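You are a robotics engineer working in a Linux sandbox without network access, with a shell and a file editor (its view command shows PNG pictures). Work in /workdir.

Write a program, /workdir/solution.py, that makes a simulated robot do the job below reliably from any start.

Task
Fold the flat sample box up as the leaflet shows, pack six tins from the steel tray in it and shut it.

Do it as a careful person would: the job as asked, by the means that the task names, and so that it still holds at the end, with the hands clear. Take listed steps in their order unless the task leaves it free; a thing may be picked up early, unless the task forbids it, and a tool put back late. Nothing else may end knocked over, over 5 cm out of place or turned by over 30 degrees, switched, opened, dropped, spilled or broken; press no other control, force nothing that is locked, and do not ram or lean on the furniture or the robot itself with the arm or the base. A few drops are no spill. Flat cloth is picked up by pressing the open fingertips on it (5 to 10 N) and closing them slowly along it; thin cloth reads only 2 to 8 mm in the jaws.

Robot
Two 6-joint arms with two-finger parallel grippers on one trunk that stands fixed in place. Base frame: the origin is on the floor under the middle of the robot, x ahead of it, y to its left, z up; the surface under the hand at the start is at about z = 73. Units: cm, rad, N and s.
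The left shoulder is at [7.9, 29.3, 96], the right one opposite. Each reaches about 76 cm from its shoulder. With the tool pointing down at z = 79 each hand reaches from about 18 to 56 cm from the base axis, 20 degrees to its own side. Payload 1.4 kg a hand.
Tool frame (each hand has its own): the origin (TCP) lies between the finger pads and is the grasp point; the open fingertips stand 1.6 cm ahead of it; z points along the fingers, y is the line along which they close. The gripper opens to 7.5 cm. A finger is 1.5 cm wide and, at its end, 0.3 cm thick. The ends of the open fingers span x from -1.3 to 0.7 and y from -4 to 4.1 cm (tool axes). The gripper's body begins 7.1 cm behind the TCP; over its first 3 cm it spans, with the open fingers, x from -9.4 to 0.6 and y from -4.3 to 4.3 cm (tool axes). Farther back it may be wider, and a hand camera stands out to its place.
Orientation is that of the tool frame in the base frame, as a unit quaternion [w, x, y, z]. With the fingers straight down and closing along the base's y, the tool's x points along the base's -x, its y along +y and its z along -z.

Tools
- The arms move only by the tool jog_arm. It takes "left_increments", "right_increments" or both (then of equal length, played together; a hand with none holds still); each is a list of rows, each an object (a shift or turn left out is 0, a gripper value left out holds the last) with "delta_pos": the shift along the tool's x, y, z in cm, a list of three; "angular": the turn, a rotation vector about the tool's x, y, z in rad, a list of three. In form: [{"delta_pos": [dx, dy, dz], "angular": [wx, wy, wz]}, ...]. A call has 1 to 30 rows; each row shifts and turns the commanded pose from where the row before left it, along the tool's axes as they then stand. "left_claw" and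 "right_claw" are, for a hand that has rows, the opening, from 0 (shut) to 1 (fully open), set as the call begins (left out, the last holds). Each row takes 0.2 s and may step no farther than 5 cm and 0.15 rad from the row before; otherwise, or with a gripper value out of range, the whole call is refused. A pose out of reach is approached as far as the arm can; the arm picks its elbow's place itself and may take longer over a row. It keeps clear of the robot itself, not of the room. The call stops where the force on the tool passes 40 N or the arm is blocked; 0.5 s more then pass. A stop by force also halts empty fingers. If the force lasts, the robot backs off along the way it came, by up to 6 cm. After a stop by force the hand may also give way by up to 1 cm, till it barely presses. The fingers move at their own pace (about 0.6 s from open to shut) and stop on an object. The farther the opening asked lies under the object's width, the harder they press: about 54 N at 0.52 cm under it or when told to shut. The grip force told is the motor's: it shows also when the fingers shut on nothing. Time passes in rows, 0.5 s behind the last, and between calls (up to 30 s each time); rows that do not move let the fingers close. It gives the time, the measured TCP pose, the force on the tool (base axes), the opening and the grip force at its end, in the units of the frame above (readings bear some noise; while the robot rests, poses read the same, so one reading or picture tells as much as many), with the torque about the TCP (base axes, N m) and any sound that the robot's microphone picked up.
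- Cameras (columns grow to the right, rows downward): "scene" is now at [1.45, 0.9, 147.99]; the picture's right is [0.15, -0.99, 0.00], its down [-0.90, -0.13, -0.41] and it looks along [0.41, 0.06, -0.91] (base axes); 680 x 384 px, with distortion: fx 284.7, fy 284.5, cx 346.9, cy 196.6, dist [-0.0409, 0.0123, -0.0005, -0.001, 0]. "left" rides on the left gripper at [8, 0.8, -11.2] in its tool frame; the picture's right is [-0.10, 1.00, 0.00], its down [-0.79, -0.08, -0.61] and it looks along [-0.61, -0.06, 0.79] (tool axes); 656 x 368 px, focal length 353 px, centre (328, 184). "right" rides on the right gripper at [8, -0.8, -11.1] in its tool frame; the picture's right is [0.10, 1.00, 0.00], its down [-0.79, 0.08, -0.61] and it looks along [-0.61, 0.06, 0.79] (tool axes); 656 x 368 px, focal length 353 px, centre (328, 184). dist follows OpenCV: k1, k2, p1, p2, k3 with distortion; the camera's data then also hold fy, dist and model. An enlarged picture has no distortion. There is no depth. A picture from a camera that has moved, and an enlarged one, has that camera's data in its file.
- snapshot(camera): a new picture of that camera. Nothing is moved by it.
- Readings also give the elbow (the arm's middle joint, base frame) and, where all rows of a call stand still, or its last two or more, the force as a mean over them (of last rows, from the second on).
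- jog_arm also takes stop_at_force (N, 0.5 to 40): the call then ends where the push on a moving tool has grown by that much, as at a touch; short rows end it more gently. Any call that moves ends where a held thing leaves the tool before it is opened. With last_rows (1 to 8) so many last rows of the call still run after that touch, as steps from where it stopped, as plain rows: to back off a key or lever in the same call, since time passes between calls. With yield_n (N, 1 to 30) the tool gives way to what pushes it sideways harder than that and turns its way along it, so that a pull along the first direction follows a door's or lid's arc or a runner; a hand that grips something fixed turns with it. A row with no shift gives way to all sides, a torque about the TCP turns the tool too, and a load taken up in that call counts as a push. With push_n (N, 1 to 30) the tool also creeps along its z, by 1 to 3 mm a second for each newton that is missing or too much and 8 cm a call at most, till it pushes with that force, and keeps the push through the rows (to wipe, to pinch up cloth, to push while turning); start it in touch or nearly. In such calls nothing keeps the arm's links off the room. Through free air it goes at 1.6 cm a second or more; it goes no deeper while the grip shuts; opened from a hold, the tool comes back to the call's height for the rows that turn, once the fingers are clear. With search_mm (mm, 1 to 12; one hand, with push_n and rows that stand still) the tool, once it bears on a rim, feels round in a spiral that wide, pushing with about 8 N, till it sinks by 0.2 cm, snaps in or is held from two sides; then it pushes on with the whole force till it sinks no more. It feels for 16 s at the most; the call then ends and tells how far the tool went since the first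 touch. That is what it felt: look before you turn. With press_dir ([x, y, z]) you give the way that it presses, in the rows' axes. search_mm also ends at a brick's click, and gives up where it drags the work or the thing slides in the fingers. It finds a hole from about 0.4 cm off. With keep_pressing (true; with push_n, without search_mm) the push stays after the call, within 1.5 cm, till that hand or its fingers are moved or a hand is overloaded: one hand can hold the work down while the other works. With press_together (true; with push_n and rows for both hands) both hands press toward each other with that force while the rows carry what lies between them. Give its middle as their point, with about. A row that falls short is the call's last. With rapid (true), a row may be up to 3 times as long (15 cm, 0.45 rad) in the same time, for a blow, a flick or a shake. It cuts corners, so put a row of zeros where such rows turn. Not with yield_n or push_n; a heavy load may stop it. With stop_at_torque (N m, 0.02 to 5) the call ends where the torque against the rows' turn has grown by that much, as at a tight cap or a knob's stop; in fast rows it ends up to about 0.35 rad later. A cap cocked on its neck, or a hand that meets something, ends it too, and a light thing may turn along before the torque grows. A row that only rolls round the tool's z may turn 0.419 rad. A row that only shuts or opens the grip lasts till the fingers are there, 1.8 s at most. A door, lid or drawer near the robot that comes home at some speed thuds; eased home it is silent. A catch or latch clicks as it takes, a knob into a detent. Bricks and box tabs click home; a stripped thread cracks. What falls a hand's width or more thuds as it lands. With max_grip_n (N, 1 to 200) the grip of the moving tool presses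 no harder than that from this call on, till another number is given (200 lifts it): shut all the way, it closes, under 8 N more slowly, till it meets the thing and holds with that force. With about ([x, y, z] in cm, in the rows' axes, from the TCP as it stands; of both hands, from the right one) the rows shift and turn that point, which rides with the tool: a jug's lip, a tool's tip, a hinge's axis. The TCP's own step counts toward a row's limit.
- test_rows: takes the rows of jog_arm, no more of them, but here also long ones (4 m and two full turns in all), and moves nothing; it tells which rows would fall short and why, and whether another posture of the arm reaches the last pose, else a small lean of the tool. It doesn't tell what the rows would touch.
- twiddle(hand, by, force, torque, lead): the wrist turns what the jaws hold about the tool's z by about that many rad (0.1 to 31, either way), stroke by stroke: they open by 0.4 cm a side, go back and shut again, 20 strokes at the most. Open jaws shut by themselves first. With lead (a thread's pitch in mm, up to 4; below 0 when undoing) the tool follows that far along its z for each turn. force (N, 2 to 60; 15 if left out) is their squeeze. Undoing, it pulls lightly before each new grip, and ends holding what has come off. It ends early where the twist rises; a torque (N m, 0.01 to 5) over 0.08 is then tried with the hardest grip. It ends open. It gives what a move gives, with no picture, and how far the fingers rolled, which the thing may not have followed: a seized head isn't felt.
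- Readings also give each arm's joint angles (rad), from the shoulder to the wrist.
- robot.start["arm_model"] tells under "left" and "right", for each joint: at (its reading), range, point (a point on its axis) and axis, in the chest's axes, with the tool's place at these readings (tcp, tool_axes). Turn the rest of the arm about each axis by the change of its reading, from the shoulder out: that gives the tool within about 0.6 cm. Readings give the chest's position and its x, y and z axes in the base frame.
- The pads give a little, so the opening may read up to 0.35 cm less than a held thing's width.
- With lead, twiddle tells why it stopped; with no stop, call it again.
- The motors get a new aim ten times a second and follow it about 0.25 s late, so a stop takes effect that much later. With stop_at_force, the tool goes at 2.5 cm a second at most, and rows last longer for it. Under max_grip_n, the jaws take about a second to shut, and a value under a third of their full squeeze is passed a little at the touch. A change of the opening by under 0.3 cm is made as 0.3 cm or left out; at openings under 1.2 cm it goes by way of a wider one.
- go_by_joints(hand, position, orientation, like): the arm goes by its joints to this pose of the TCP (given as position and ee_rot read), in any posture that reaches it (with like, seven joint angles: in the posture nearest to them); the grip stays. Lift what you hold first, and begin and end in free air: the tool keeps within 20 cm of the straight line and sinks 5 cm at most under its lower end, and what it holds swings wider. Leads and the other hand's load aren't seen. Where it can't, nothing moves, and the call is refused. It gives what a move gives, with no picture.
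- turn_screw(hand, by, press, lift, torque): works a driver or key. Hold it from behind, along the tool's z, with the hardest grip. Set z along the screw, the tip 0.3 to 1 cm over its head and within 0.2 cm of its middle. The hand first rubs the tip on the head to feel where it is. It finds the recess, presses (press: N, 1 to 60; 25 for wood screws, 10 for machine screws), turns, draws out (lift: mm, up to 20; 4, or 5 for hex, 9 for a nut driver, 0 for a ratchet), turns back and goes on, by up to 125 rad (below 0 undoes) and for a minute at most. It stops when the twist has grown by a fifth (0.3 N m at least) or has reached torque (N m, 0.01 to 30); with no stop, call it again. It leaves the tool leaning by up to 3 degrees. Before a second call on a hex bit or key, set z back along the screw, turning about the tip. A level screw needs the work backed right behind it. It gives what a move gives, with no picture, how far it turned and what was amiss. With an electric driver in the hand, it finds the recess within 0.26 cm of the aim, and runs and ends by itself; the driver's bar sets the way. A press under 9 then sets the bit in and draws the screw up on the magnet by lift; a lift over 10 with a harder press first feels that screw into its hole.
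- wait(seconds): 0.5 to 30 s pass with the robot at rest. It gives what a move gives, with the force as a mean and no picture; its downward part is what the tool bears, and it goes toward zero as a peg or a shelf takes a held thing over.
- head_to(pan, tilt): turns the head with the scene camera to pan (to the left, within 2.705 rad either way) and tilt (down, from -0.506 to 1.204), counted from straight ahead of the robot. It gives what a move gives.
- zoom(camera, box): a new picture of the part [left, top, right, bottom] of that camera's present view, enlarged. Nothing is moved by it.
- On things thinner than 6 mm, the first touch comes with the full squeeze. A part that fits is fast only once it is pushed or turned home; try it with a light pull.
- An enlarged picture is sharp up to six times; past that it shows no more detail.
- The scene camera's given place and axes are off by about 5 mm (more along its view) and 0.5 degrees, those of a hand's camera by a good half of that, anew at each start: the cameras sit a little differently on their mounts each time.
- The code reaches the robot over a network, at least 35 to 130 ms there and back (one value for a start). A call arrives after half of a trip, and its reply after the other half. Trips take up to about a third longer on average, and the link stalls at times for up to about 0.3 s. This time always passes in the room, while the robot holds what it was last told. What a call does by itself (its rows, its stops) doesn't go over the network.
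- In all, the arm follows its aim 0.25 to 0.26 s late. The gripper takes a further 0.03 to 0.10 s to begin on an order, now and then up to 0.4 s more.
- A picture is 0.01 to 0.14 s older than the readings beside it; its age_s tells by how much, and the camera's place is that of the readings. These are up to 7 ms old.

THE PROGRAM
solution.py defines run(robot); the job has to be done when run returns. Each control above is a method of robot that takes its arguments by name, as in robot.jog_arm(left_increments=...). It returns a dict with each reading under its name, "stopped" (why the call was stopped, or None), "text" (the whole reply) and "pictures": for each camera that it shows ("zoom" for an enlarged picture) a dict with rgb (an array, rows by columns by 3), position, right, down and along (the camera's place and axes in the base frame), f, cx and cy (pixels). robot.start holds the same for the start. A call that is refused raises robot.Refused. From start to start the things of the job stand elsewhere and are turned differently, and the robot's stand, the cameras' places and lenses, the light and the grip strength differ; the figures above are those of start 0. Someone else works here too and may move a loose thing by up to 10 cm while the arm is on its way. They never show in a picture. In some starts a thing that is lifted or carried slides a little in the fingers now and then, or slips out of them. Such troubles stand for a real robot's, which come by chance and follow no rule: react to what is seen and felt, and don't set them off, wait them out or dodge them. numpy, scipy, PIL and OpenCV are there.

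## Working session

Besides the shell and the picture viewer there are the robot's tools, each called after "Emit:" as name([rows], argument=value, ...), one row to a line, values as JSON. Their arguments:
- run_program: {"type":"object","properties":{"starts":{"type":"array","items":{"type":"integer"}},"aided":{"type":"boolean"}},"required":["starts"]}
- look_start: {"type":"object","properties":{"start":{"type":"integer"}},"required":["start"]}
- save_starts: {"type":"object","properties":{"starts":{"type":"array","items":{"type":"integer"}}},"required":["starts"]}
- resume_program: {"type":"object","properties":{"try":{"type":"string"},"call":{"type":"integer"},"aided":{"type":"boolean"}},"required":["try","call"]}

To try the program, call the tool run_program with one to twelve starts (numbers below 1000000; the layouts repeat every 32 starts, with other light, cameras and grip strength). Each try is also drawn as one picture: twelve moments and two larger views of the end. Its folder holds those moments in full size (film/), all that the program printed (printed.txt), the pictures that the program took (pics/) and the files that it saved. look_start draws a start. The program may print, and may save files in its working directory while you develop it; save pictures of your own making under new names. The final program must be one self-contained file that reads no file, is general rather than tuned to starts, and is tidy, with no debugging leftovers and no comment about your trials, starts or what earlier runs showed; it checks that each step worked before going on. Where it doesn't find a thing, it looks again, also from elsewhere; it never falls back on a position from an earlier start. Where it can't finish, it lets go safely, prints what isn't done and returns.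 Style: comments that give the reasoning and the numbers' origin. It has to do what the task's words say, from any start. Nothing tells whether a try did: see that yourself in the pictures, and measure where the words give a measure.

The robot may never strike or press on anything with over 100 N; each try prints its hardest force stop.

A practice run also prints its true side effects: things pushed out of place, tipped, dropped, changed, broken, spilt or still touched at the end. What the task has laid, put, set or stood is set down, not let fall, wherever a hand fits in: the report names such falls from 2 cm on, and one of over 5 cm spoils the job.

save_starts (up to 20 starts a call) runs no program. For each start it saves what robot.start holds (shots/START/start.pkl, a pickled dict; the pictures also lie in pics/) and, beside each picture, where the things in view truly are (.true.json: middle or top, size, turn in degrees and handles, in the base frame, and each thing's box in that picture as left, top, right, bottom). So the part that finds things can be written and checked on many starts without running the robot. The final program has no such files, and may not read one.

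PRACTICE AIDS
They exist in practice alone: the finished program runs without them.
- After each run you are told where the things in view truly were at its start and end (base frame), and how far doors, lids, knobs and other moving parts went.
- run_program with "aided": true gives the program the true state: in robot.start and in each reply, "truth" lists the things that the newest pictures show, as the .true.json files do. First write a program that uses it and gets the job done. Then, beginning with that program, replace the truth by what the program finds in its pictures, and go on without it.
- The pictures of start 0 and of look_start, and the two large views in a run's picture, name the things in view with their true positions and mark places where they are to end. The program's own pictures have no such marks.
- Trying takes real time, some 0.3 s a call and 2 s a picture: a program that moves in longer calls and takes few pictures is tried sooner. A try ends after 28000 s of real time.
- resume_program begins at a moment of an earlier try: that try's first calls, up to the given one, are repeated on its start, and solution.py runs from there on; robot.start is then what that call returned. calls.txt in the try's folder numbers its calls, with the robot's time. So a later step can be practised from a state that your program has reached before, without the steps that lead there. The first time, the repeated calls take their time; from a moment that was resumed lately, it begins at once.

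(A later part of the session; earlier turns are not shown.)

```bash
cd /workdir; wc -l dev/src/*.py; cat dev/src/a_geom.py dev/src/b_card.py
```

```text
   56 dev/src/a_geom.py
  117 dev/src/b_card.py
  142 dev/src/c_view.py
  101 dev/src/d_arm.py
  220 dev/src/e_world.py
   37 dev/src/e_yfind.py
  161 dev/src/e_zroom.py
  202 dev/src/f_rig.py
  537 dev/src/h_skills.py
  114 dev/src/i_tins.py
 1687 total
from contextlib import suppress

import cv2
import numpy as np
from scipy.optimize import linear_sum_assignment
from scipy.spatial.distance import cdist
from scipy.spatial.transform import Rotation

X, Y, Z = np.eye(3)
rad, deg = np.radians, np.degrees


def unit(v):
    v = np.asarray(v, float)
    return v / np.linalg.norm(v, axis=-1, keepdims=True)


def rot(v):
    """Rotation matrix of a rotation vector."""
    angle = float(np.linalg.norm(v))
    if angle < 1e-12:
        return np.eye(3)
    x, y, z = np.asarray(v) / angle
    k = np.array([[0, -z, y], [z, 0, -x], [-y, x, 0]])
    return np.eye(3) + np.sin(angle) * k + (1 - np.cos(angle)) * k @ k


def rotvec(m):
    return Rotation.from_matrix(m).as_rotvec()


def frame(r=np.eye(3), p=(0, 0, 0)):
    t = np.eye(4)
    t[:3, :3], t[:3, 3] = r, p
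    return t


def inverse(t):
    return frame(t[:3, :3].T, -t[:3, :3].T @ t[:3, 3])


def apply(t, points):
    return np.asarray(points, float) @ t[:3, :3].T + t[:3, 3]


def turn_about(point, v):
    """The rigid motion that turns by the rotation vector v about a point."""
    r = rot(v)
    return frame(r, point - r @ point)


def axes(z, x_hint):
    """Tool axes with the fingers along z and x as near to x_hint as can be."""
    z = unit(z)
    x = unit(x_hint - z * (z @ np.asarray(x_hint, float)))
    return np.column_stack([x, np.cross(z, x), z])


# ---------------------------------------------------------------- the card
# Box frame: the origin is under the middle of the floor panel, v (its y) runs
# toward the front wall, u (its x) toward the "far" side, z up. The net was
# measured in rectified, enlarged pictures of the flat box (cm).
CARD = 0.3
SIDE_U, SIDE_TOP = 9.65, 14.62
EAR_V, WALL_V = 7.33, 7.66
RIM_V, INNER_V, INNER_END = 12.56, 13.24, 17.9
WING_U, FLAP_V, FLAP_END = 9.21, -26.9, -31.1
TIN_RADIUS, TIN_HEIGHT = 2.3, 2.2


class Slab:
    """A convex outline between two heights."""

    def __init__(self, outline, low, high):
        self.outline, self.low, self.high = np.array(outline, float), low, high
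        self.ends = np.roll(self.outline, -1, axis=0)
        along = unit(self.ends - self.outline)
        area = np.sum(self.outline[:, 0] * self.ends[:, 1] - self.outline[:, 1] * self.ends[:, 0])
        self.normals = np.sign(area) * np.column_stack([along[:, 1], -along[:, 0]])
        self.offsets = np.sum(self.outline * self.normals, 1)

    def outside(self, points):
        """How far points lie outside the outline."""
        return (points[..., :2] @ self.normals.T - self.offsets).max(-1)

    def distance(self, points):
        side, over = self.outside(points), np.maximum(self.low - points[..., 2], points[..., 2] - self.high)
        return np.where((side > 0) & (over > 0), np.hypot(side, over), np.maximum(side, over))


class Drum(Slab):
    """The body of a tin that stands upright."""

    def __init__(self, middle):
        self.middle, self.low, self.high = middle, middle[2] - TIN_HEIGHT / 2, middle[2] + TIN_HEIGHT / 2

    def outside(self, points):
        return np.linalg.norm(points[..., :2] - self.middle[:2], axis=-1) - TIN_RADIUS

    def corners(self):
        return np.array([self.middle + rot(Z * angle) @ [TIN_RADIUS + 0.2, 0, z * TIN_HEIGHT / 2]
                         for angle in rad(np.arange(0, 360, 30)) for z in (1, -1)])


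class Panel(Slab):
    """A rigid piece of the net, hinged to its parent along a crease."""

    def __init__(self, parent, pivot, outward, outline, creases):
        super().__init__(outline, 0, CARD)
        self.parent = parent
        self.pivot = np.array([*pivot, CARD / 2])
        self.outward = np.array([*outward, 0.0])
        self.axis = np.cross(self.outward, Z)  # a positive turn lifts the panel
        self.cuts = [cut for i, cut in enumerate(zip(self.outline, self.ends, self.normals)) if i not in creases]


def build_net():
    def band(w0, v0, w1, v1):
        return [(w0, v0), (w1, v1), (-w1, v1), (-w0, v0)]

    net = {"floor": Panel(None, (0, 0), (1, 0), band(SIDE_U, -WALL_V, SIDE_U, WALL_V), (0, 1, 2, 3))}
    net["front"] = Panel("floor", (0, WALL_V), (0, 1), band(9.87, WALL_V, 9.87, RIM_V), (1, 3))
    net["rim"] = Panel("front", (0, RIM_V), (0, 1), band(9.45, RIM_V, 9.4, INNER_V), (1, 3))
    net["inner"] = Panel("rim", (0, INNER_V), (0, 1), band(9.4, INNER_V, 9.08, INNER_END), (1, 3))
    net["back"] = Panel("floor", (0, -WALL_V), (0, -1), band(9.72, -WALL_V, 9.72, -RIM_V), (1, 3))
    net["lid"] = Panel("back", (0, -RIM_V), (0, -1), band(9.3, -RIM_V, 9.3, FLAP_V), (0, 1, 2, 3))
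    net["flap"] = Panel("lid", (0, FLAP_V), (0, -1), band(8.7, FLAP_V, 7.72, FLAP_END), (3,))
    wing = [(WING_U, -13.35), (10.1, -13.55), (10.7, -13.95), (11.8, -15.05), (12.6, -16.3),
            (13.35, -17.8), (13.35, -24.75), (WING_U, -26.45)]
    for name, s in (("far", 1), ("near", -1)):
        side = [(SIDE_U, -EAR_V), (SIDE_TOP, -EAR_V), (SIDE_TOP, EAR_V), (SIDE_U, EAR_V)]
        net[name] = Panel("floor", (s * SIDE_U, 0), (s, 0), np.multiply(side, (s, 1)), (0, 2, 3))
        ear = [(10.05, EAR_V), (14.43, EAR_V), (14.43, 11.15), (13.4, 13.15), (10.05, 13.15)]
        for end, e in (("front", 1), ("back", -1)):
            net[f"{name} {end} ear"] = Panel(name, (0, e * EAR_V), (0, e), np.multiply(ear, (s, e)), (0,))
        net[f"{name} wing"] = Panel("lid", (s * WING_U, 0), (s, 0), np.multiply(wing, (s, 1)), (7,))
    # The inner wall's free edge carries two tabs, and the floor two slots for them.
    for a, b, v in ((-9.08, -7.3, INNER_END), (-6.9, -3.8, 18.2), (-3.4, 3.4, INNER_END),
                    (3.8, 6.9, 18.2), (7.3, 9.08, INNER_END)):
        net["inner"].cuts.append((np.array([a, v]), np.array([b, v]), np.array([0.0, 1.0])))
    for s in (1, -1):
        for v, n in ((6.7, 1.0), (7.2, -1.0)):
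            net["floor"].cuts.append((np.array([s * 3.7, v]), np.array([s * 7.0, v]), np.array([0.0, n])))
    return net


NET = build_net()
CREASES = [name for name in NET if name != "floor"]


def panel_frames(angles, base=np.eye(4)):
    """For each panel, the motion that takes it from the flat net to its place."""
    frames = {"floor": base}
    for name in CREASES:
        panel = NET[name]
        frames[name] = frames[panel.parent] @ turn_about(panel.pivot, rad(angles.get(name, 0.0)) * panel.axis)
    return frames


def cut_samples(pitch=0.5):
    """Points on the cut edges, on both faces: panel, place, outward direction, face's normal."""
    rows = []
    for k, panel in enumerate(NET.values()):
        for a, b, n in panel.cuts:
            count = max(1, int(np.linalg.norm(b - a) / pitch))
            for t in (np.arange(count) + 0.5) / count:
                for z, face in ((CARD, 1), (0, -1)):
                    rows.append([k, *(a + t * (b - a)), z, *n, 0, 0, 0, face])
    rows = np.array(rows)
    return rows[:, 0].astype(int), rows[:, 1:4], rows[:, 4:7], rows[:, 7:10]


CUT_PANEL, CUT_POINT, CUT_OUT, CUT_FACE = cut_samples()
```

```bash
cd /workdir; cat dev/src/h_skills.py
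```

```text
# ---------------------------------------------------------------- ways of handling card
YIELD, SET = 15.0, 0.6  # a crease keeps this share of what it was bent beyond so many degrees
FLAT = 12  # a panel lifted by fewer degrees has its edge within a centimetre of the table


def rest_after(angle):
    return SET * max(angle - YIELD, 0)


def points_on(*panels):
    """Places for a fingertip on flat panels, 1.5 cm or more from their edges."""
    grid = np.mgrid[-7.5:8:2.5, -29.8:18:2.5].reshape(2, -1).T
    points = np.vstack([grid[NET[name].outside(grid) < -1.5] for name in panels])
    return np.column_stack([points, np.full(len(points), CARD)])


WINGS, WING_IN = ("far wing", "near wing"), 97  # a wing enters from 85 degrees on
DOUBLE_WALL = ("front", "rim", "inner", "near front ear", "far front ear")
WALL_TOP = np.array([[u, 7.3, 5.3] for u in (0, 3, -3, 6, -6)])  # places for a fingertip on it, once it is locked
# From there, the fingertip's shifts while the lid shuts: out of the flap's way, against it, and away.
TUCK = np.array([[0, 2.0, 1.3], [0, -1.2, 1.3], [0, -1.2, 1.3], [0, 2.5, 1.8]])


def front_shape(front, bend):
    """The creases' angles for a bend at the front wall's top: its first crease takes most of it, up to a right angle."""
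    inner = max(min(0.35 * bend, 21), bend - 92)
    return {"front": front, "rim": bend - inner, "inner": inner}


def jaw_turn(out, lean, flip, skew):
    """Tool axes with the jaws closing across a crease; a positive lean points the fingers outward."""
    z = np.sin(rad(lean)) * out - np.cos(rad(lean)) * Z
    y = flip * (np.cos(rad(lean)) * out + np.sin(rad(lean)) * Z)
    return np.column_stack([np.cross(y, z), y, z]) @ rot(Y * rad(skew))


def pinch_states(rest, length, top):
    """One fold of a panel in the jaws: the anchor's distance from the crease, and (lean, opening, angle)s.

    The inner fingertip is pressed on the parent panel, the outer pad takes the
    panel's edge. Under 28 degrees the edge sticks to the pad and leaning the hand
    lifts it. Above that it slides, so shutting lays the panel against the pad,
    and from there the outer fingertip can roll it down toward the anchor.
    """
    reach, height = length * np.cos(rad(rest)), length * np.sin(rad(rest))
    back = min(OPEN - reach - (0.4 if rest < FLAT else 0.6), length + 0.9)
    first = -2.3 if rest < FLAT else 2.0  # a flat edge needs the outer tip down on the table
    states = [(first, back + reach, rest)]
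    if rest < 28:
        for lean in np.linspace(first, 30 if rest < FLAT else 42, 5)[1:]:
            slope = np.arcsin(min((height + 0.1 + back * np.sin(rad(lean))) / length, 0.85))
            states.append((lean, back * np.cos(rad(lean)) + length * np.cos(slope), lean + deg(slope)))
            if states[-1][2] > top:
                break
        return back, states
    # The jaws are quicker than the arm, so they never shut while the hand leans: that would ram the outer tip down.
    lean = np.clip(top - 90, first, 40 if back > 4.3 else 30)
    states += [(first, back + 0.5, 86), (lean, back + 0.5, 86 + 0.6 * lean), (lean, back * np.cos(rad(lean)) + CARD / 2, lean + 90)]
    if back > 4.3 and top > lean + 94:
        top = min(top, deg(np.arccos(max((0.1 - back) / length, -1))))
        for angle in np.linspace(lean + 90, top, 2 + int((top - lean - 90) / 14))[1:]:
            across, up = rolled_tip(back, lean, angle)
            states.append((deg(np.arctan2(up, across)), np.hypot(up, across), angle))
    return back, states


def rolled_tip(back, lean, angle):
    """Where the outer fingertip is, seen from the anchor, when it has rolled the panel on from lying on the leaning pad."""
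    lever = back * np.sin(rad(lean))
    return (back + lever * np.cos(rad(angle)) + CARD / 2 * np.sin(rad(angle)),
            lever * np.sin(rad(angle)) - CARD / 2 * (1 + np.cos(rad(angle))))


class Pinch:
    """The plan of one such fold."""

    def __init__(self, world, name, back, states, hand, along, flip, skew):
        self.world, self.name, self.back, self.states = world, name, back, states
        self.hand, self.along, self.flip, self.skew = hand, along, flip, skew

    def anchor(self, box):
        panel = NET[self.name]
        return apply(box, panel.pivot + self.along * np.abs(panel.axis) - self.back * panel.outward + CARD / 2 * Z)

    def pose(self, box, lean, opening, lift=0.0):
        turn = jaw_turn(box[:3, :3] @ NET[self.name].outward, lean, self.flip, self.skew)
        corner = 0.05 - 0.65 * np.sign(self.skew)
        return frame(turn, self.anchor(box) + lift * Z - turn @ [corner, -self.flip * opening / 2, TIP])


class Push:
    """The plan of a push: the tool's poses and the push's directions in the box frame."""

    def __init__(self, merit, hand, poses, stages, normals):
        self.merit, self.hand, self.poses, self.stages, self.normals = merit, hand, poses, stages, normals


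class Hands(Rig):
    def choose(self, hand, poses, stages, cost, batch=250):
        """The best candidate by its cost and its room to spare: (merit, index), or None."""
        q, room = arm_angles(hand, poses)
        cost = cost + 0.15 * np.abs(q[:, 0] - self.world.joints[hand]).max(1)
        order = [k for k in np.argsort(cost) if room[k].min() > 0.05]
        best = None
        for first in range(0, len(order), batch):
            some = np.array(order[first:first + batch])
            if best and best[0] > 1 - cost[some[0]] - 0.3:
                break
            spare = self.room.spare(hand, poses[some], stages)
            merit = np.where(spare > 0, np.minimum(spare, 1) - cost[some], -np.inf)
            if np.isfinite(merit.max()):
                best = max(best or (-np.inf,), (merit.max(), some[merit.argmax()]))
        return best

    def folded(self, box, **changes):
        return panel_frames({**self.world.angles(), **changes}, box)

    def plan_pinch(self, box, name, length, top, places):
        pair = ("rim", "inner") if name == "rim" else (name,)
        angles = self.world.angles()
        rest = sum(angles[part] for part in pair)
        back, states = pinch_states(rest, length, top)
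        touched = ("table", NET[name].parent, *(other for other in NET if CARRIED[name][list(NET).index(other)]))
        keys = [(states[0][0], OPEN, rest, length + 1.5), (states[0][0], OPEN, rest, 0)] + [(*state, 0) for state in states[-3:]]
        stages = [Stage(opening, self.folded(box, **{part: angle / len(pair) for part in pair}), touched)
                  for _, opening, angle, _ in keys]
        best = None
        for hand in HANDS:
            plans = [Pinch(self.world, name, back, states, hand, along, flip, skew)
                     for along in places for flip in (1, -1) for skew in (0, 12, -12, 25, -25)]
            plans = [plan for plan in plans if plan.anchor(box)[0] > self.room.edge + 1.5]
            if plans:
                poses = np.array([[plan.pose(box, lean, opening, lift) for lean, opening, _, lift in keys] for plan in plans])
                cost = np.array([abs(plan.skew) / (12 if rest < FLAT else 30) + 0.03 * abs(plan.along - places[0]) for plan in plans])
                found = self.choose(hand, poses, stages, cost)
                if found and (best is None or found[0] > best[0]):
                    best = found[0], plans[found[1]]

    def pinch(self, plan, length, press=False):
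        hand, (first, width, rest) = plan.hand, plan.states[0]
        claw = hand + "_claw"
        hover = length * np.sin(rad(rest)) + 1.5
        self.travel(hand, plan.pose(self.world.box(), first, OPEN, hover), OPEN)
        self.check(hand)
        box = self.world.box()
        anchor, start = plan.anchor(box), plan.pose(box, first, OPEN)
        # The anchor holds by friction, about half of its load; a flat edge needs the most squeeze.
        force, squeeze = (26 if plan.name == "flap" else 22, 16) if rest < FLAT else (26, 9) if rest < 28 else (22, 12)
        self.move(hand, [shifted(start, hover * Z), shifted(start, 0.6 * Z)], speed=7)
        inward = -box[:3, :3] @ NET[plan.name].outward
        found = self.bear_down(hand, start, anchor, force, (inward, 2.0) if rest < FLAT else None) @ inverse(start)

        def pressing(lean, opening, load, beside=0.0):
            return self.command(hand, found @ plan.pose(box, lean, opening), -load * Z, anchor - beside * inward)

        if rest < 28:
            # The first touch passes the limit by some 5 N, which would drag the anchor.
            self.set_jaws(hand, width - 1.2, squeeze if rest < FLAT else 5)
            self.play({hand: [pressing(lean, opening, force) for lean, opening, _ in plan.states[1:]]}, 8,
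                      **{claw: (plan.states[-1][1] - 2.5) / OPEN}, max_grip_n=squeeze)
        else:
            lean, opening, _ = plan.states[2]
            self.play({hand: [pressing(first, opening, force)] * 2}, 7, **{claw: opening / OPEN}, max_grip_n=squeeze)
            self.play({hand: [pressing(share * lean, opening, force) for share in (0.4, 0.7, 1)]}, 7)
            for lean, opening, angle in plan.states[3:]:
                self.play({hand: [pressing(lean, opening, 24 if angle < 135 else 28, 0.5)] * 2}, 6,
                          **{claw: (opening - 0.12) / OPEN}, max_grip_n=20)
                self.peek(hand, 98)
            # From 138 degrees a side's ears wedge on the card; the outer tip alone presses it on to about 150.
            for angle, tilt, load in ((150, 20, 20), (158, 12, 26), (166, 4, 30)) if press else ():
                across, up = rolled_tip(plan.back, 40, angle)
                pose, goal = found @ plan.pose(box, tilt, opening), apply(found, anchor - across * inward + up * Z)
                pose = shifted(pose, goal - apply(pose, [0, plan.flip * opening / 2, TIP]))
                self.play({hand: [self.command(hand, pose, load * (0.15 * inward - Z), goal)] * 2}, 5)
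        self.peek(hand, 99)
        # The jaws ease off before the anchor lets go, or the springing panel would drag the card along.
        # They are quicker than the arm, so opening all the way at once would ram the lower tip down.
        lean, eased = 30 if press else plan.states[-1][0], min(self.world.opening[hand] + 1.2, OPEN)
        self.play({hand: [pressing(lean - 4, eased, 8)]}, 25, **{claw: eased / OPEN})
        self.play({hand: [pressing(min(lean, 20), OPEN, 5), pressing(4, OPEN, 4), pressing(4, OPEN, 0),
                          self.command(hand, plan.pose(box, 4, OPEN, length + 1.5))]}, 14, **{claw: 1.0})
        return plan.states[-1][2]

    def plan_hold(self, box, hand, points, stages, touched=(), moves=()):
        """At which of these points (box frame) this hand can press, near the floor's middle and clear of the other hand's work."""
        away = np.linalg.norm(points[:, :2] * [2, 1], axis=1)
        points = apply(box, points)
        points, away = (a[points[:, 0] > self.room.edge + 2.5] for a in (points, away))
        turns = leanings((0, 15, 30, 42), 12, 8)
        tips = finger_edges(0)
        heights = turns[:, 2] @ tips.T
        bearing = heights < heights.min(1, keepdims=True) + 0.02
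        lowest = bearing @ tips / bearing.sum(1, keepdims=True)
        turns, lowest = turns[lowest[:, 2] > 1.5], lowest[lowest[:, 2] > 1.5]
        down = frames_of(turns, points[:, None] - np.einsum("cij,cj->ci", turns, lowest)).reshape(-1, 4, 4)
        cost = np.arccos(-down[:, 2, 2].clip(-1, 1)) + 0.04 * np.repeat(away, len(turns))
        poses = np.repeat(down[:, None], len(stages) + 1, 1)
        poses[:, 0, 2, 3] += 3
        poses[:, len(stages) + 1 - len(moves):, :3, 3] += np.reshape(moves, (-1, 3)) @ box[:3, :3].T
        lying = [name for name in NET if all(stage.frames[name][2, 2] > 0.999 for stage in stages)]
        found = self.choose(hand, poses, [Stage(0, stage.frames, ("table", "tin", *lying, *touched), stage.other) for stage in stages[:1] + stages], cost)
        return found and (found[0], inverse(box) @ down[found[1]])

    def hold(self, hand, place, force):
        """Press the card on the table with shut fingers, at a pose given in the box frame."""
        self.travel(hand, shifted(self.world.box() @ place, 3 * Z), 0)
        self.check(hand)
        pose = self.world.box() @ place
        self.move(hand, shifted(pose, 0.5 * Z), speed=7)
        self.held[hand] = self.bear_down(hand, pose, apply(pose, TIP * Z), force)

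    def unhold(self, hand):
        self.move(hand, [self.held[hand], shifted(self.held.pop(hand), 3 * Z)], speed=8)

    def following(self, box, name, point, shapes, turns, openings, sides=(1, -1), touched=(), care=0.03):
        """Fingertips come down beside a panel and follow its outer face through some shapes.

        Turns holds, for each candidate, the tool's orientation in each shape. Gives
        the candidates' poses, the stages, the pushes' directions, and a cost for
        meeting the panel with the finger's side rather than its tip.
        """
        frames = [self.folded(box, **shape) for shape in shapes]
        turns = np.broadcast_to(turns, (len(turns), len(shapes), 3, 3))
        poses, up = (np.stack(column, 1) for column in
                        zip(*(touching(turns[:, k], at[name], name, point, -1, openings[k], sides) for k, at in enumerate(frames))))
        normals = [at[name][:3, 2] for at in frames]
        poses = np.concatenate([poses[:, :1], poses], 1)
        poses[:, :2, :3, 3] -= 1.2 * unit(normals[0] * [1, 1, 0])
        lowest = (poses[:, 1, 2, :3] @ finger_edges(openings[0]).T).min(1) + poses[:, 1, 2, 3] - TABLE_Z
        poses[:, :2, 2, 3] += np.maximum(0.35 - lowest, 0)[:, None] + [2, 0]
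        poses[:, 0, :3, 3] -= 3.5 * poses[:, 0, :3, 2]
        cost = (care * up).sum(1) + np.maximum(0.35 - lowest, 0)
        stages = [Stage(opening, at, (name, *touched)) for opening, at in zip(openings, frames)]
        stages[0].touched += ("table",)
        return poses, [Stage(openings[0], frames[0]), *stages], [normals[0], *normals], cost

    def best_push(self, box, hand, poses, stages, normals, cost):
        found = self.choose(hand, poses, stages, cost)
        return found and Push(found[0], hand, inverse(box) @ poses[found[1]], stages, np.array(normals) @ box[:3, :3])

    def sweep(self, box, push):
        return np.array([arm_balls(push.hand, pose, arm_angles(push.hand, pose)[0], stage.opening)
                         for pose, stage in zip(box @ push.poses, push.stages)])

    def with_holder(self, box, pushes, points, touched=(), moves=()):
        """The best of these pushes for which the other hand can hold the card: (push, the holder's pose)."""
        best = None
        for push in sorted(filter(None, pushes), key=lambda push: -push.merit)[:3]:
            sweep = self.sweep(box, push)
            still = len(sweep) - len(moves)
            stages = [Stage(0, push.stages[0].frames, other=sweep[:still]), *push.stages[still - 1:0:-2]]
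            stages += [Stage(0, push.stages[k].frames, other=sweep[k - 1:k + 1]) for k in range(still, len(sweep))]
< truncated lines 256-314 >
..., which the locked front wall now holds.

        The rising back wall meets an ear's lower edge, and below 85 degrees it
        does so within the friction's cone. No grip turns an ear far enough for that.
        """
        signs, rest = np.sign(NET[name].outline[0]), self.world.angles()[name]
        shapes = [{}] + [{name: angle} for angle in (*np.linspace(rest + 15, 176, 5), 135, 95, 75)]
        shares = np.interp([rest] + [shape[name] for shape in shapes[1:]], (rest, 176), (0, 1))
        options = [(first, last, lean, flip, skew) for first, last in ((90, 180), (105, 165), (120, 150), (90, 135), (135, 180))
                   for lean in (20, 8) for flip in (1, -1) for skew in (0, 15, -15, 30, -30)]
        turns = np.array([[jaw_turn(box[:3, :3] @ rot(Z * rad(first + share * (last - first)) * signs.prod()) @ (-signs[0] * X), lean, flip, skew)
                           for share in shares] for first, last, lean, flip, skew in options])
        poses, stages, normals, cost = self.following(box, name, signs * (13, 10.9), shapes, turns, [0] * len(shapes), touched=(NET[name].parent,))
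        cost += np.array([abs(skew) / 70 + (90 - last + first) / 150 for first, last, _, _, skew in options])
        pushes = [self.best_push(box, hand, poses, stages, normals[:-3], cost) for hand in HANDS]
        return self.with_holder(box, pushes, WALL_TOP, DOUBLE_WALL)

    def plan_bend(self, box, top):
        """One hand takes the inner wall and bends it over, while the table bears the foot of the leaning front wall."""
        angles = self.world.angles()
        front, rest = angles["front"], angles["rim"] + angles["inner"]
        low, after = min(front, 32), rest_after(top - YIELD)
        course = list(zip(np.linspace(front, low, 6), np.linspace(rest, top, 6))) + [(low + 4, (top + after) / 2), (front - 4, after)]
        plans = self.gripping(box, "inner", Y, dict.fromkeys((1, -1), (0, 16.8)), [{}] + [front_shape(*step) for step in course], 3.0)
        return max(filter(None, plans), key=lambda plan: plan.merit, default=None)

    def plan_scoop(self, box):
        """Shut fingers go under the inner wall's lifted edge and push the front wall upright by it.

        The front crease has the longest lever, so it yields while the others only spring by 30 degrees.
        """
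        angles = self.world.angles()
        front, rest = angles["front"], angles["rim"] + angles["inner"]
        rising = [(angle, rest + 27) for angle in np.linspace(front + 8, 88, 5)]
        shapes = [{}] + [front_shape(*step) for step in rising + [(66, rest + 12), (40, rest - 4)]]
        options = [(first, last, flip, skew) for first in (-35, -45) for last in (-25, -35, -45) for flip in (1, -1) for skew in (0, 12, -12, 22, -22)]
        turns = np.array([[jaw_turn(box[:3, 1], first + share * (last - first), flip, skew) for share in (0, 0, 0.25, 0.5, 0.75, 1, 1, 1)]
                          for first, last, flip, skew in options])
        poses, stages, normals, cost = self.following(box, "inner", (0, 16.7), shapes, turns, [0] * len(shapes), touched=("rim", "front"))
        cost += np.array([abs(skew) / 70 for *_, skew in options])
        return self.with_holder(box, [self.best_push(box, hand, poses, stages, normals[:-2], cost) for hand in HANDS], points_on("floor"))

    def plan_roll(self, box):
        """Open jaws go astride the front wall: one finger takes the inner wall over the ears and down, the other backs the wall."""
        # The front wall's angle, the bend at its top, the share left of the first lean, and the opening.
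        course = [(64, 66, 1, 4.4), (75, 78, 1, 4.4), (80, 92, 0.9, 4.2), (85, 110, 0.65, 3.7), (88, 130, 0.3, 3.2), (90, 150, 0, 2.4)]
        shapes = [{}] + [front_shape(*step[:2]) for step in course]
        square = dict.fromkeys(("near", "far", "near front ear", "far front ear"), 90)
        for shape in shapes[-4:]:  # by then the wall's top has pressed the ears down
            shape.update(square)
        options = [(first, last, skew) for first in (-42, -32) for last in (0, -7) for skew in (0, 12, -12, 22, -22)]
        cost = np.array([abs(first + 42) / 40 + abs(last) / 15 + abs(skew) / 70 for first, last, skew in options])
        done = self.folded(box, **front_shape(90, 180), **square)
        pushes = []
        for flip in (1, -1):
            turns = np.array([[jaw_turn(box[:3, 1], last + step[2] * (first - last), flip, skew) for step in course[:1] + course]
                              for first, last, skew in options])
            poses, stages, normals, _ = self.following(box, "inner", (0, 15.9), shapes, turns, [step[3] for step in course[:1] + course], (-flip,), DOUBLE_WALL)
            shut = frames_of(turns[:, -1], apply(box, [0, 7.3, 1.4]) - TIP * turns[:, -1, :, 2])
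            drawn = frames_of(turns[:, -1], shut[:, :3, 3] - 6 * turns[:, -1, :, 2])
            poses = np.concatenate([poses, shut[:, None], drawn[:, None]], 1)
            pushes += [self.best_push(box, hand, poses, stages + [Stage(1, done, DOUBLE_WALL), Stage(3, done, DOUBLE_WALL)], normals, cost) for hand in HANDS]
        return self.with_holder(box, pushes, points_on("floor"))

    def tin_tops(self):
        """Places to hold the packed box while its back rises: a hand on the front wall would let it tip."""
        return np.array(self.room.packed) + TIN_HEIGHT / 2 * Z

    def plan_lift(self, box):
        """One hand lifts the flat lid by its standing flap, so that a finger can get under it afterwards."""
        flap = self.world.angles()["flap"]
        shapes = [{}] + [{"back": back, "lid": min(back, 11), "flap": flap - min(back, 4)} for back in (0, 8, 18, 29, 40, 26)]
        plans = self.gripping(box, "flap", -Y, dict.fromkeys((1, -1), (0, -30.3)), shapes + [{"back": 13}], 3.0)
        return self.with_holder(box, plans, self.tin_tops())

    def lid_pushes(self, box, lever, course, back_off=0):
        """Shut fingers push the lid, so far from its crease, through a course of the back wall's and the lid's angles."""
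        shapes = [{}] + [{"back": back, "lid": lid} for back, lid in course]
        shares = np.interp([0] + [back + lid for back, lid in course], (100, 170), (0, 1))
        options = [(first, last, flip, skew) for first in (45, 35) for last in (0, 15, 30) for flip in (1, -1) for skew in (0, 15, -15, 30, -30)]
        turns = np.array([[jaw_turn(box[:3, 1], first + share * (last - first), flip, skew) for share in shares]
                          for first, last, flip, skew in options])
        poses, stages, normals, cost = self.following(box, "lid", (0, -RIM_V - lever), shapes, turns, [0] * len(shapes), touched=("flap",), care=0.01)
        cost += np.array([abs(skew) / 70 + (45 - first) / 30 + last / 100 for first, last, _, skew in options])
        return [self.best_push(box, hand, poses, stages, normals[:len(normals) - back_off], cost) for hand in HANDS]

    def plan_raise(self, box):
        """The back wall has the longer lever, so it yields while the lid's crease only springs by 17 degrees."""
        back = self.world.angles()["back"]
        course = [(angle, 16) for angle in np.linspace(back + 18, 91, 4)] + [(64, 8), (36, 0)]
        return self.with_holder(box, self.lid_pushes(box, 12, course, 2), self.tin_tops())

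    def plan_wings(self, box):
        """Both hands squeeze the wings in and carry the lid down by them, till the sides have taken them over.

        Only the wings' rubbing on the sides keeps the lid shut, so they are
        creased no more than halfway and must be held in. The lid bends as the back
        wall rises, which turns the force downward: a level one would slide the box.
        """
        angles = self.world.angles()
        shapes = [{}] + [{wing: angles[wing] + share * (WING_IN - angles[wing]) for wing in WINGS} for share in (0.3, 0.6, 0.85, 1)]
        for share, lid in ((0.2, 3), (0.4, 6), (0.65, 10), (0.85, 17), (0.97, 26), (1, 37), (1, 48), (1, 59)):
            shapes.append({**shapes[4], "back": angles["back"] + share * (88 - angles["back"]), "lid": angles["lid"] + lid * (66 - angles["lid"]) / 59})
        turns = leanings((8, 16, 26, 36, 46), 16, 12)[:, None]
        ways = {}
        for wing, s in zip(WINGS, (1, -1)):
            poses, stages, normals, cost = self.following(box, wing, (s * (WING_U + 2.8), -23.3), shapes, turns, [0] * len(shapes),
                                                          touched=("lid", "flap"), care=0.01)
            # Where the finger's side meets the lid's edge first, its tip would let the wing stand out.
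            gap = np.max([-apply(inverse(stages[k].frames[wing]), poses[:, k, :3, 3] + TIP * poses[:, k, :3, 2])[:, 2] for k in (5, 9, 11, 12)], 0)
            away = [frame(p=box[:3, :3] @ [2.5 * s, 0, z]) @ poses[:, -1] for z in (0.5, 5)]
            good = gap < 0.85
            ways[wing] = (np.concatenate([poses, np.stack(away, 1)], 1)[good], stages + stages[-1:] * 2, normals, (cost + gap + slant(turns[:, 0]) / 2)[good])
        plans = []
        for first, second in (WINGS, WINGS[::-1]):
            right = self.best_push(box, "right", *ways[first])
            if right:
                poses, stages, normals, cost = ways[second]
                stages = [Stage(0, stage.frames, stage.touched, balls) for stage, balls in zip(stages, self.sweep(box, right))]
                left = self.best_push(box, "left", poses, stages, normals, cost)
                plans += [(right, left)] if left else []
        return max(plans, key=lambda pair: pair[0].merit + pair[1].merit, default=None)

    def plan_close(self, box):
        """One hand presses the lid shut, while the other tucks the flap in behind the front wall."""
        course = [(88, lid) for lid in (max(self.world.angles()["lid"], 68), 71, 79, 90)]
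        return self.with_holder(box, self.lid_pushes(box, 10, course), WALL_TOP[:3], DOUBLE_WALL + ("flap", "lid"), TUCK)

    def lead(self, push, steps):
        """Take a push through some of its steps."""
        hand, box = push.hand, self.world.box()
        for k in steps:
            pose, normal = box @ push.poses[k], box[:3, :3] @ push.normals[k]
            for _ in range(2):
                self.steer({hand: pose}, **{hand + "_claw": push.stages[k].opening / OPEN}, max_grip_n=30)
                lag = (apply(pose, TIP * Z) - apply(self.world.tool(hand), TIP * Z)) @ normal
                if lag < (0.35 if k == steps[-1] else 0.8):
                    break
            self.peek(hand, k)

    def push(self, push, last=None):
        """Run a push up to its last pose under load, or up to the one before last."""
        hand = push.hand
        self.travel(hand, self.world.box() @ push.poses[0], push.stages[0].opening)
        self.check(hand)
        poses = self.world.box() @ push.poses
        self.move(hand, poses[:2], speed=7)
        self.lead(push, range(len(push.normals))[2:last])
        return poses

    def squeeze_front(self, hand, shut, drawn):
        """From the end of the roll, shut the jaws on the double wall so that its tabs go home."""
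        self.unhold(OTHER[hand])
        self.peek(hand, 21)
        self.move(hand, [shut] * 6, speed=5, opening=0, grip=50)
        self.peek(hand, 22)
        self.set_jaws(hand, 3)
        self.peek(hand, 23)
        self.move(hand, drawn, speed=8)

    def plan_slide(self, box, goal):
        """A hand takes a standing side by its faces and slides the box to the goal."""
        angles, best = self.world.angles(), None
        course = [between(box, goal, share) for share in np.linspace(0, 1, 7)]
        if not all(self.room.has_room_for(self.folded(at), 0.3) for at in course[1:]):
            return None
        frames = self.folded(np.eye(4))
        for name in [name for name in ("near", "far") if angles[name] > 45]:
            out, normal = frames[name][:3, :3] @ NET[name].outward, frames[name][:3, 2]
            options = [(along, flip, skew) for along in (0, 3, -3) for flip in (1, -1) for skew in (0, 20, -20, 35, -35)]
            grips = np.array([frame(axes(-out, flip * Y) @ rot(Y * rad(skew)),
                                    apply(frames[name], NET[name].pivot + 3.6 * NET[name].outward + along * Y))
                              for along, flip, skew in options])
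            drawn = grips.copy()
            drawn[:, :3, 3] += 4.5 * out
            poses = np.stack([box @ drawn, *(at @ grips for at in course), goal @ drawn], 1)
            stages = [Stage(3.5, self.folded(at), (name,)) for at in (box, *course, goal)]
            for hand in HANDS:
                found = self.choose(hand, poses, stages, np.array([abs(skew) / 50 + abs(along) / 20 for along, _, skew in options]))
                if found and (best is None or found[0] > best[0]):
                    best = found[0], (hand, grips[found[1]], drawn[found[1]])

    def slide(self, hand, grip, drawn, goal):
        self.travel(hand, self.world.box() @ drawn, 3.5)
        self.check(hand)
        box = self.world.box()
        if OTHER[hand] not in self.held:
            self.travel(OTHER[hand], PARKED[OTHER[hand]])
        self.move(hand, [box @ drawn, box @ grip], speed=7)
        self.set_jaws(hand, 0, 25, rows=5)
        self.move(hand, [between(box, goal, share) @ grip for share in np.linspace(0, 1, 7)[1:]], speed=7)
        self.set_jaws(hand, 3.5)
        self.move(hand, goal @ drawn, speed=8)
        self.world.put_box(goal, 1.0, 5)

    def let_go(self):
        """After a mishap: ease off, open the jaws a little and draw back along the fingers."""
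        for hand in sorted(set(HANDS) - self.carrying, key=lambda hand: hand in self.held):
            tool = self.world.tool(hand)
            if self.held.pop(hand, None) is not None or tool[2, 3] < TABLE_Z + 17:
                opening = self.world.opening[hand]
                drawn = [shifted(tool, far * (0.4 * Z - tool[:3, 2])) for far in (0.2, 2, 5)]
                for poses in (drawn[:1], drawn[1:]):
                    with suppress(Trouble):
                        self.move(hand, poses, speed=7, opening=opening + 1.6 if opening > 0.1 else 0)

    def arrange(self, planner, best=(40, -22.5, 6)):
        """A plan for a step. Where the box lies badly for it, it is first slid to the nearest better place."""
        for _ in range(4):
            box = self.world.box()
            plan = planner(box)
            if plan:
                return plan
            for goal in self.room.places(best):
                if self.room.has_room_for(self.folded(goal), 0.5) and planner(goal):
                    way = self.plan_slide(box, goal)
                    if way:
                        self.slide(*way, goal)
                        self.check(way[0], 1.0)
                        break
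            else:
                break
        raise Trouble("the hands can't reach the box for this")
```

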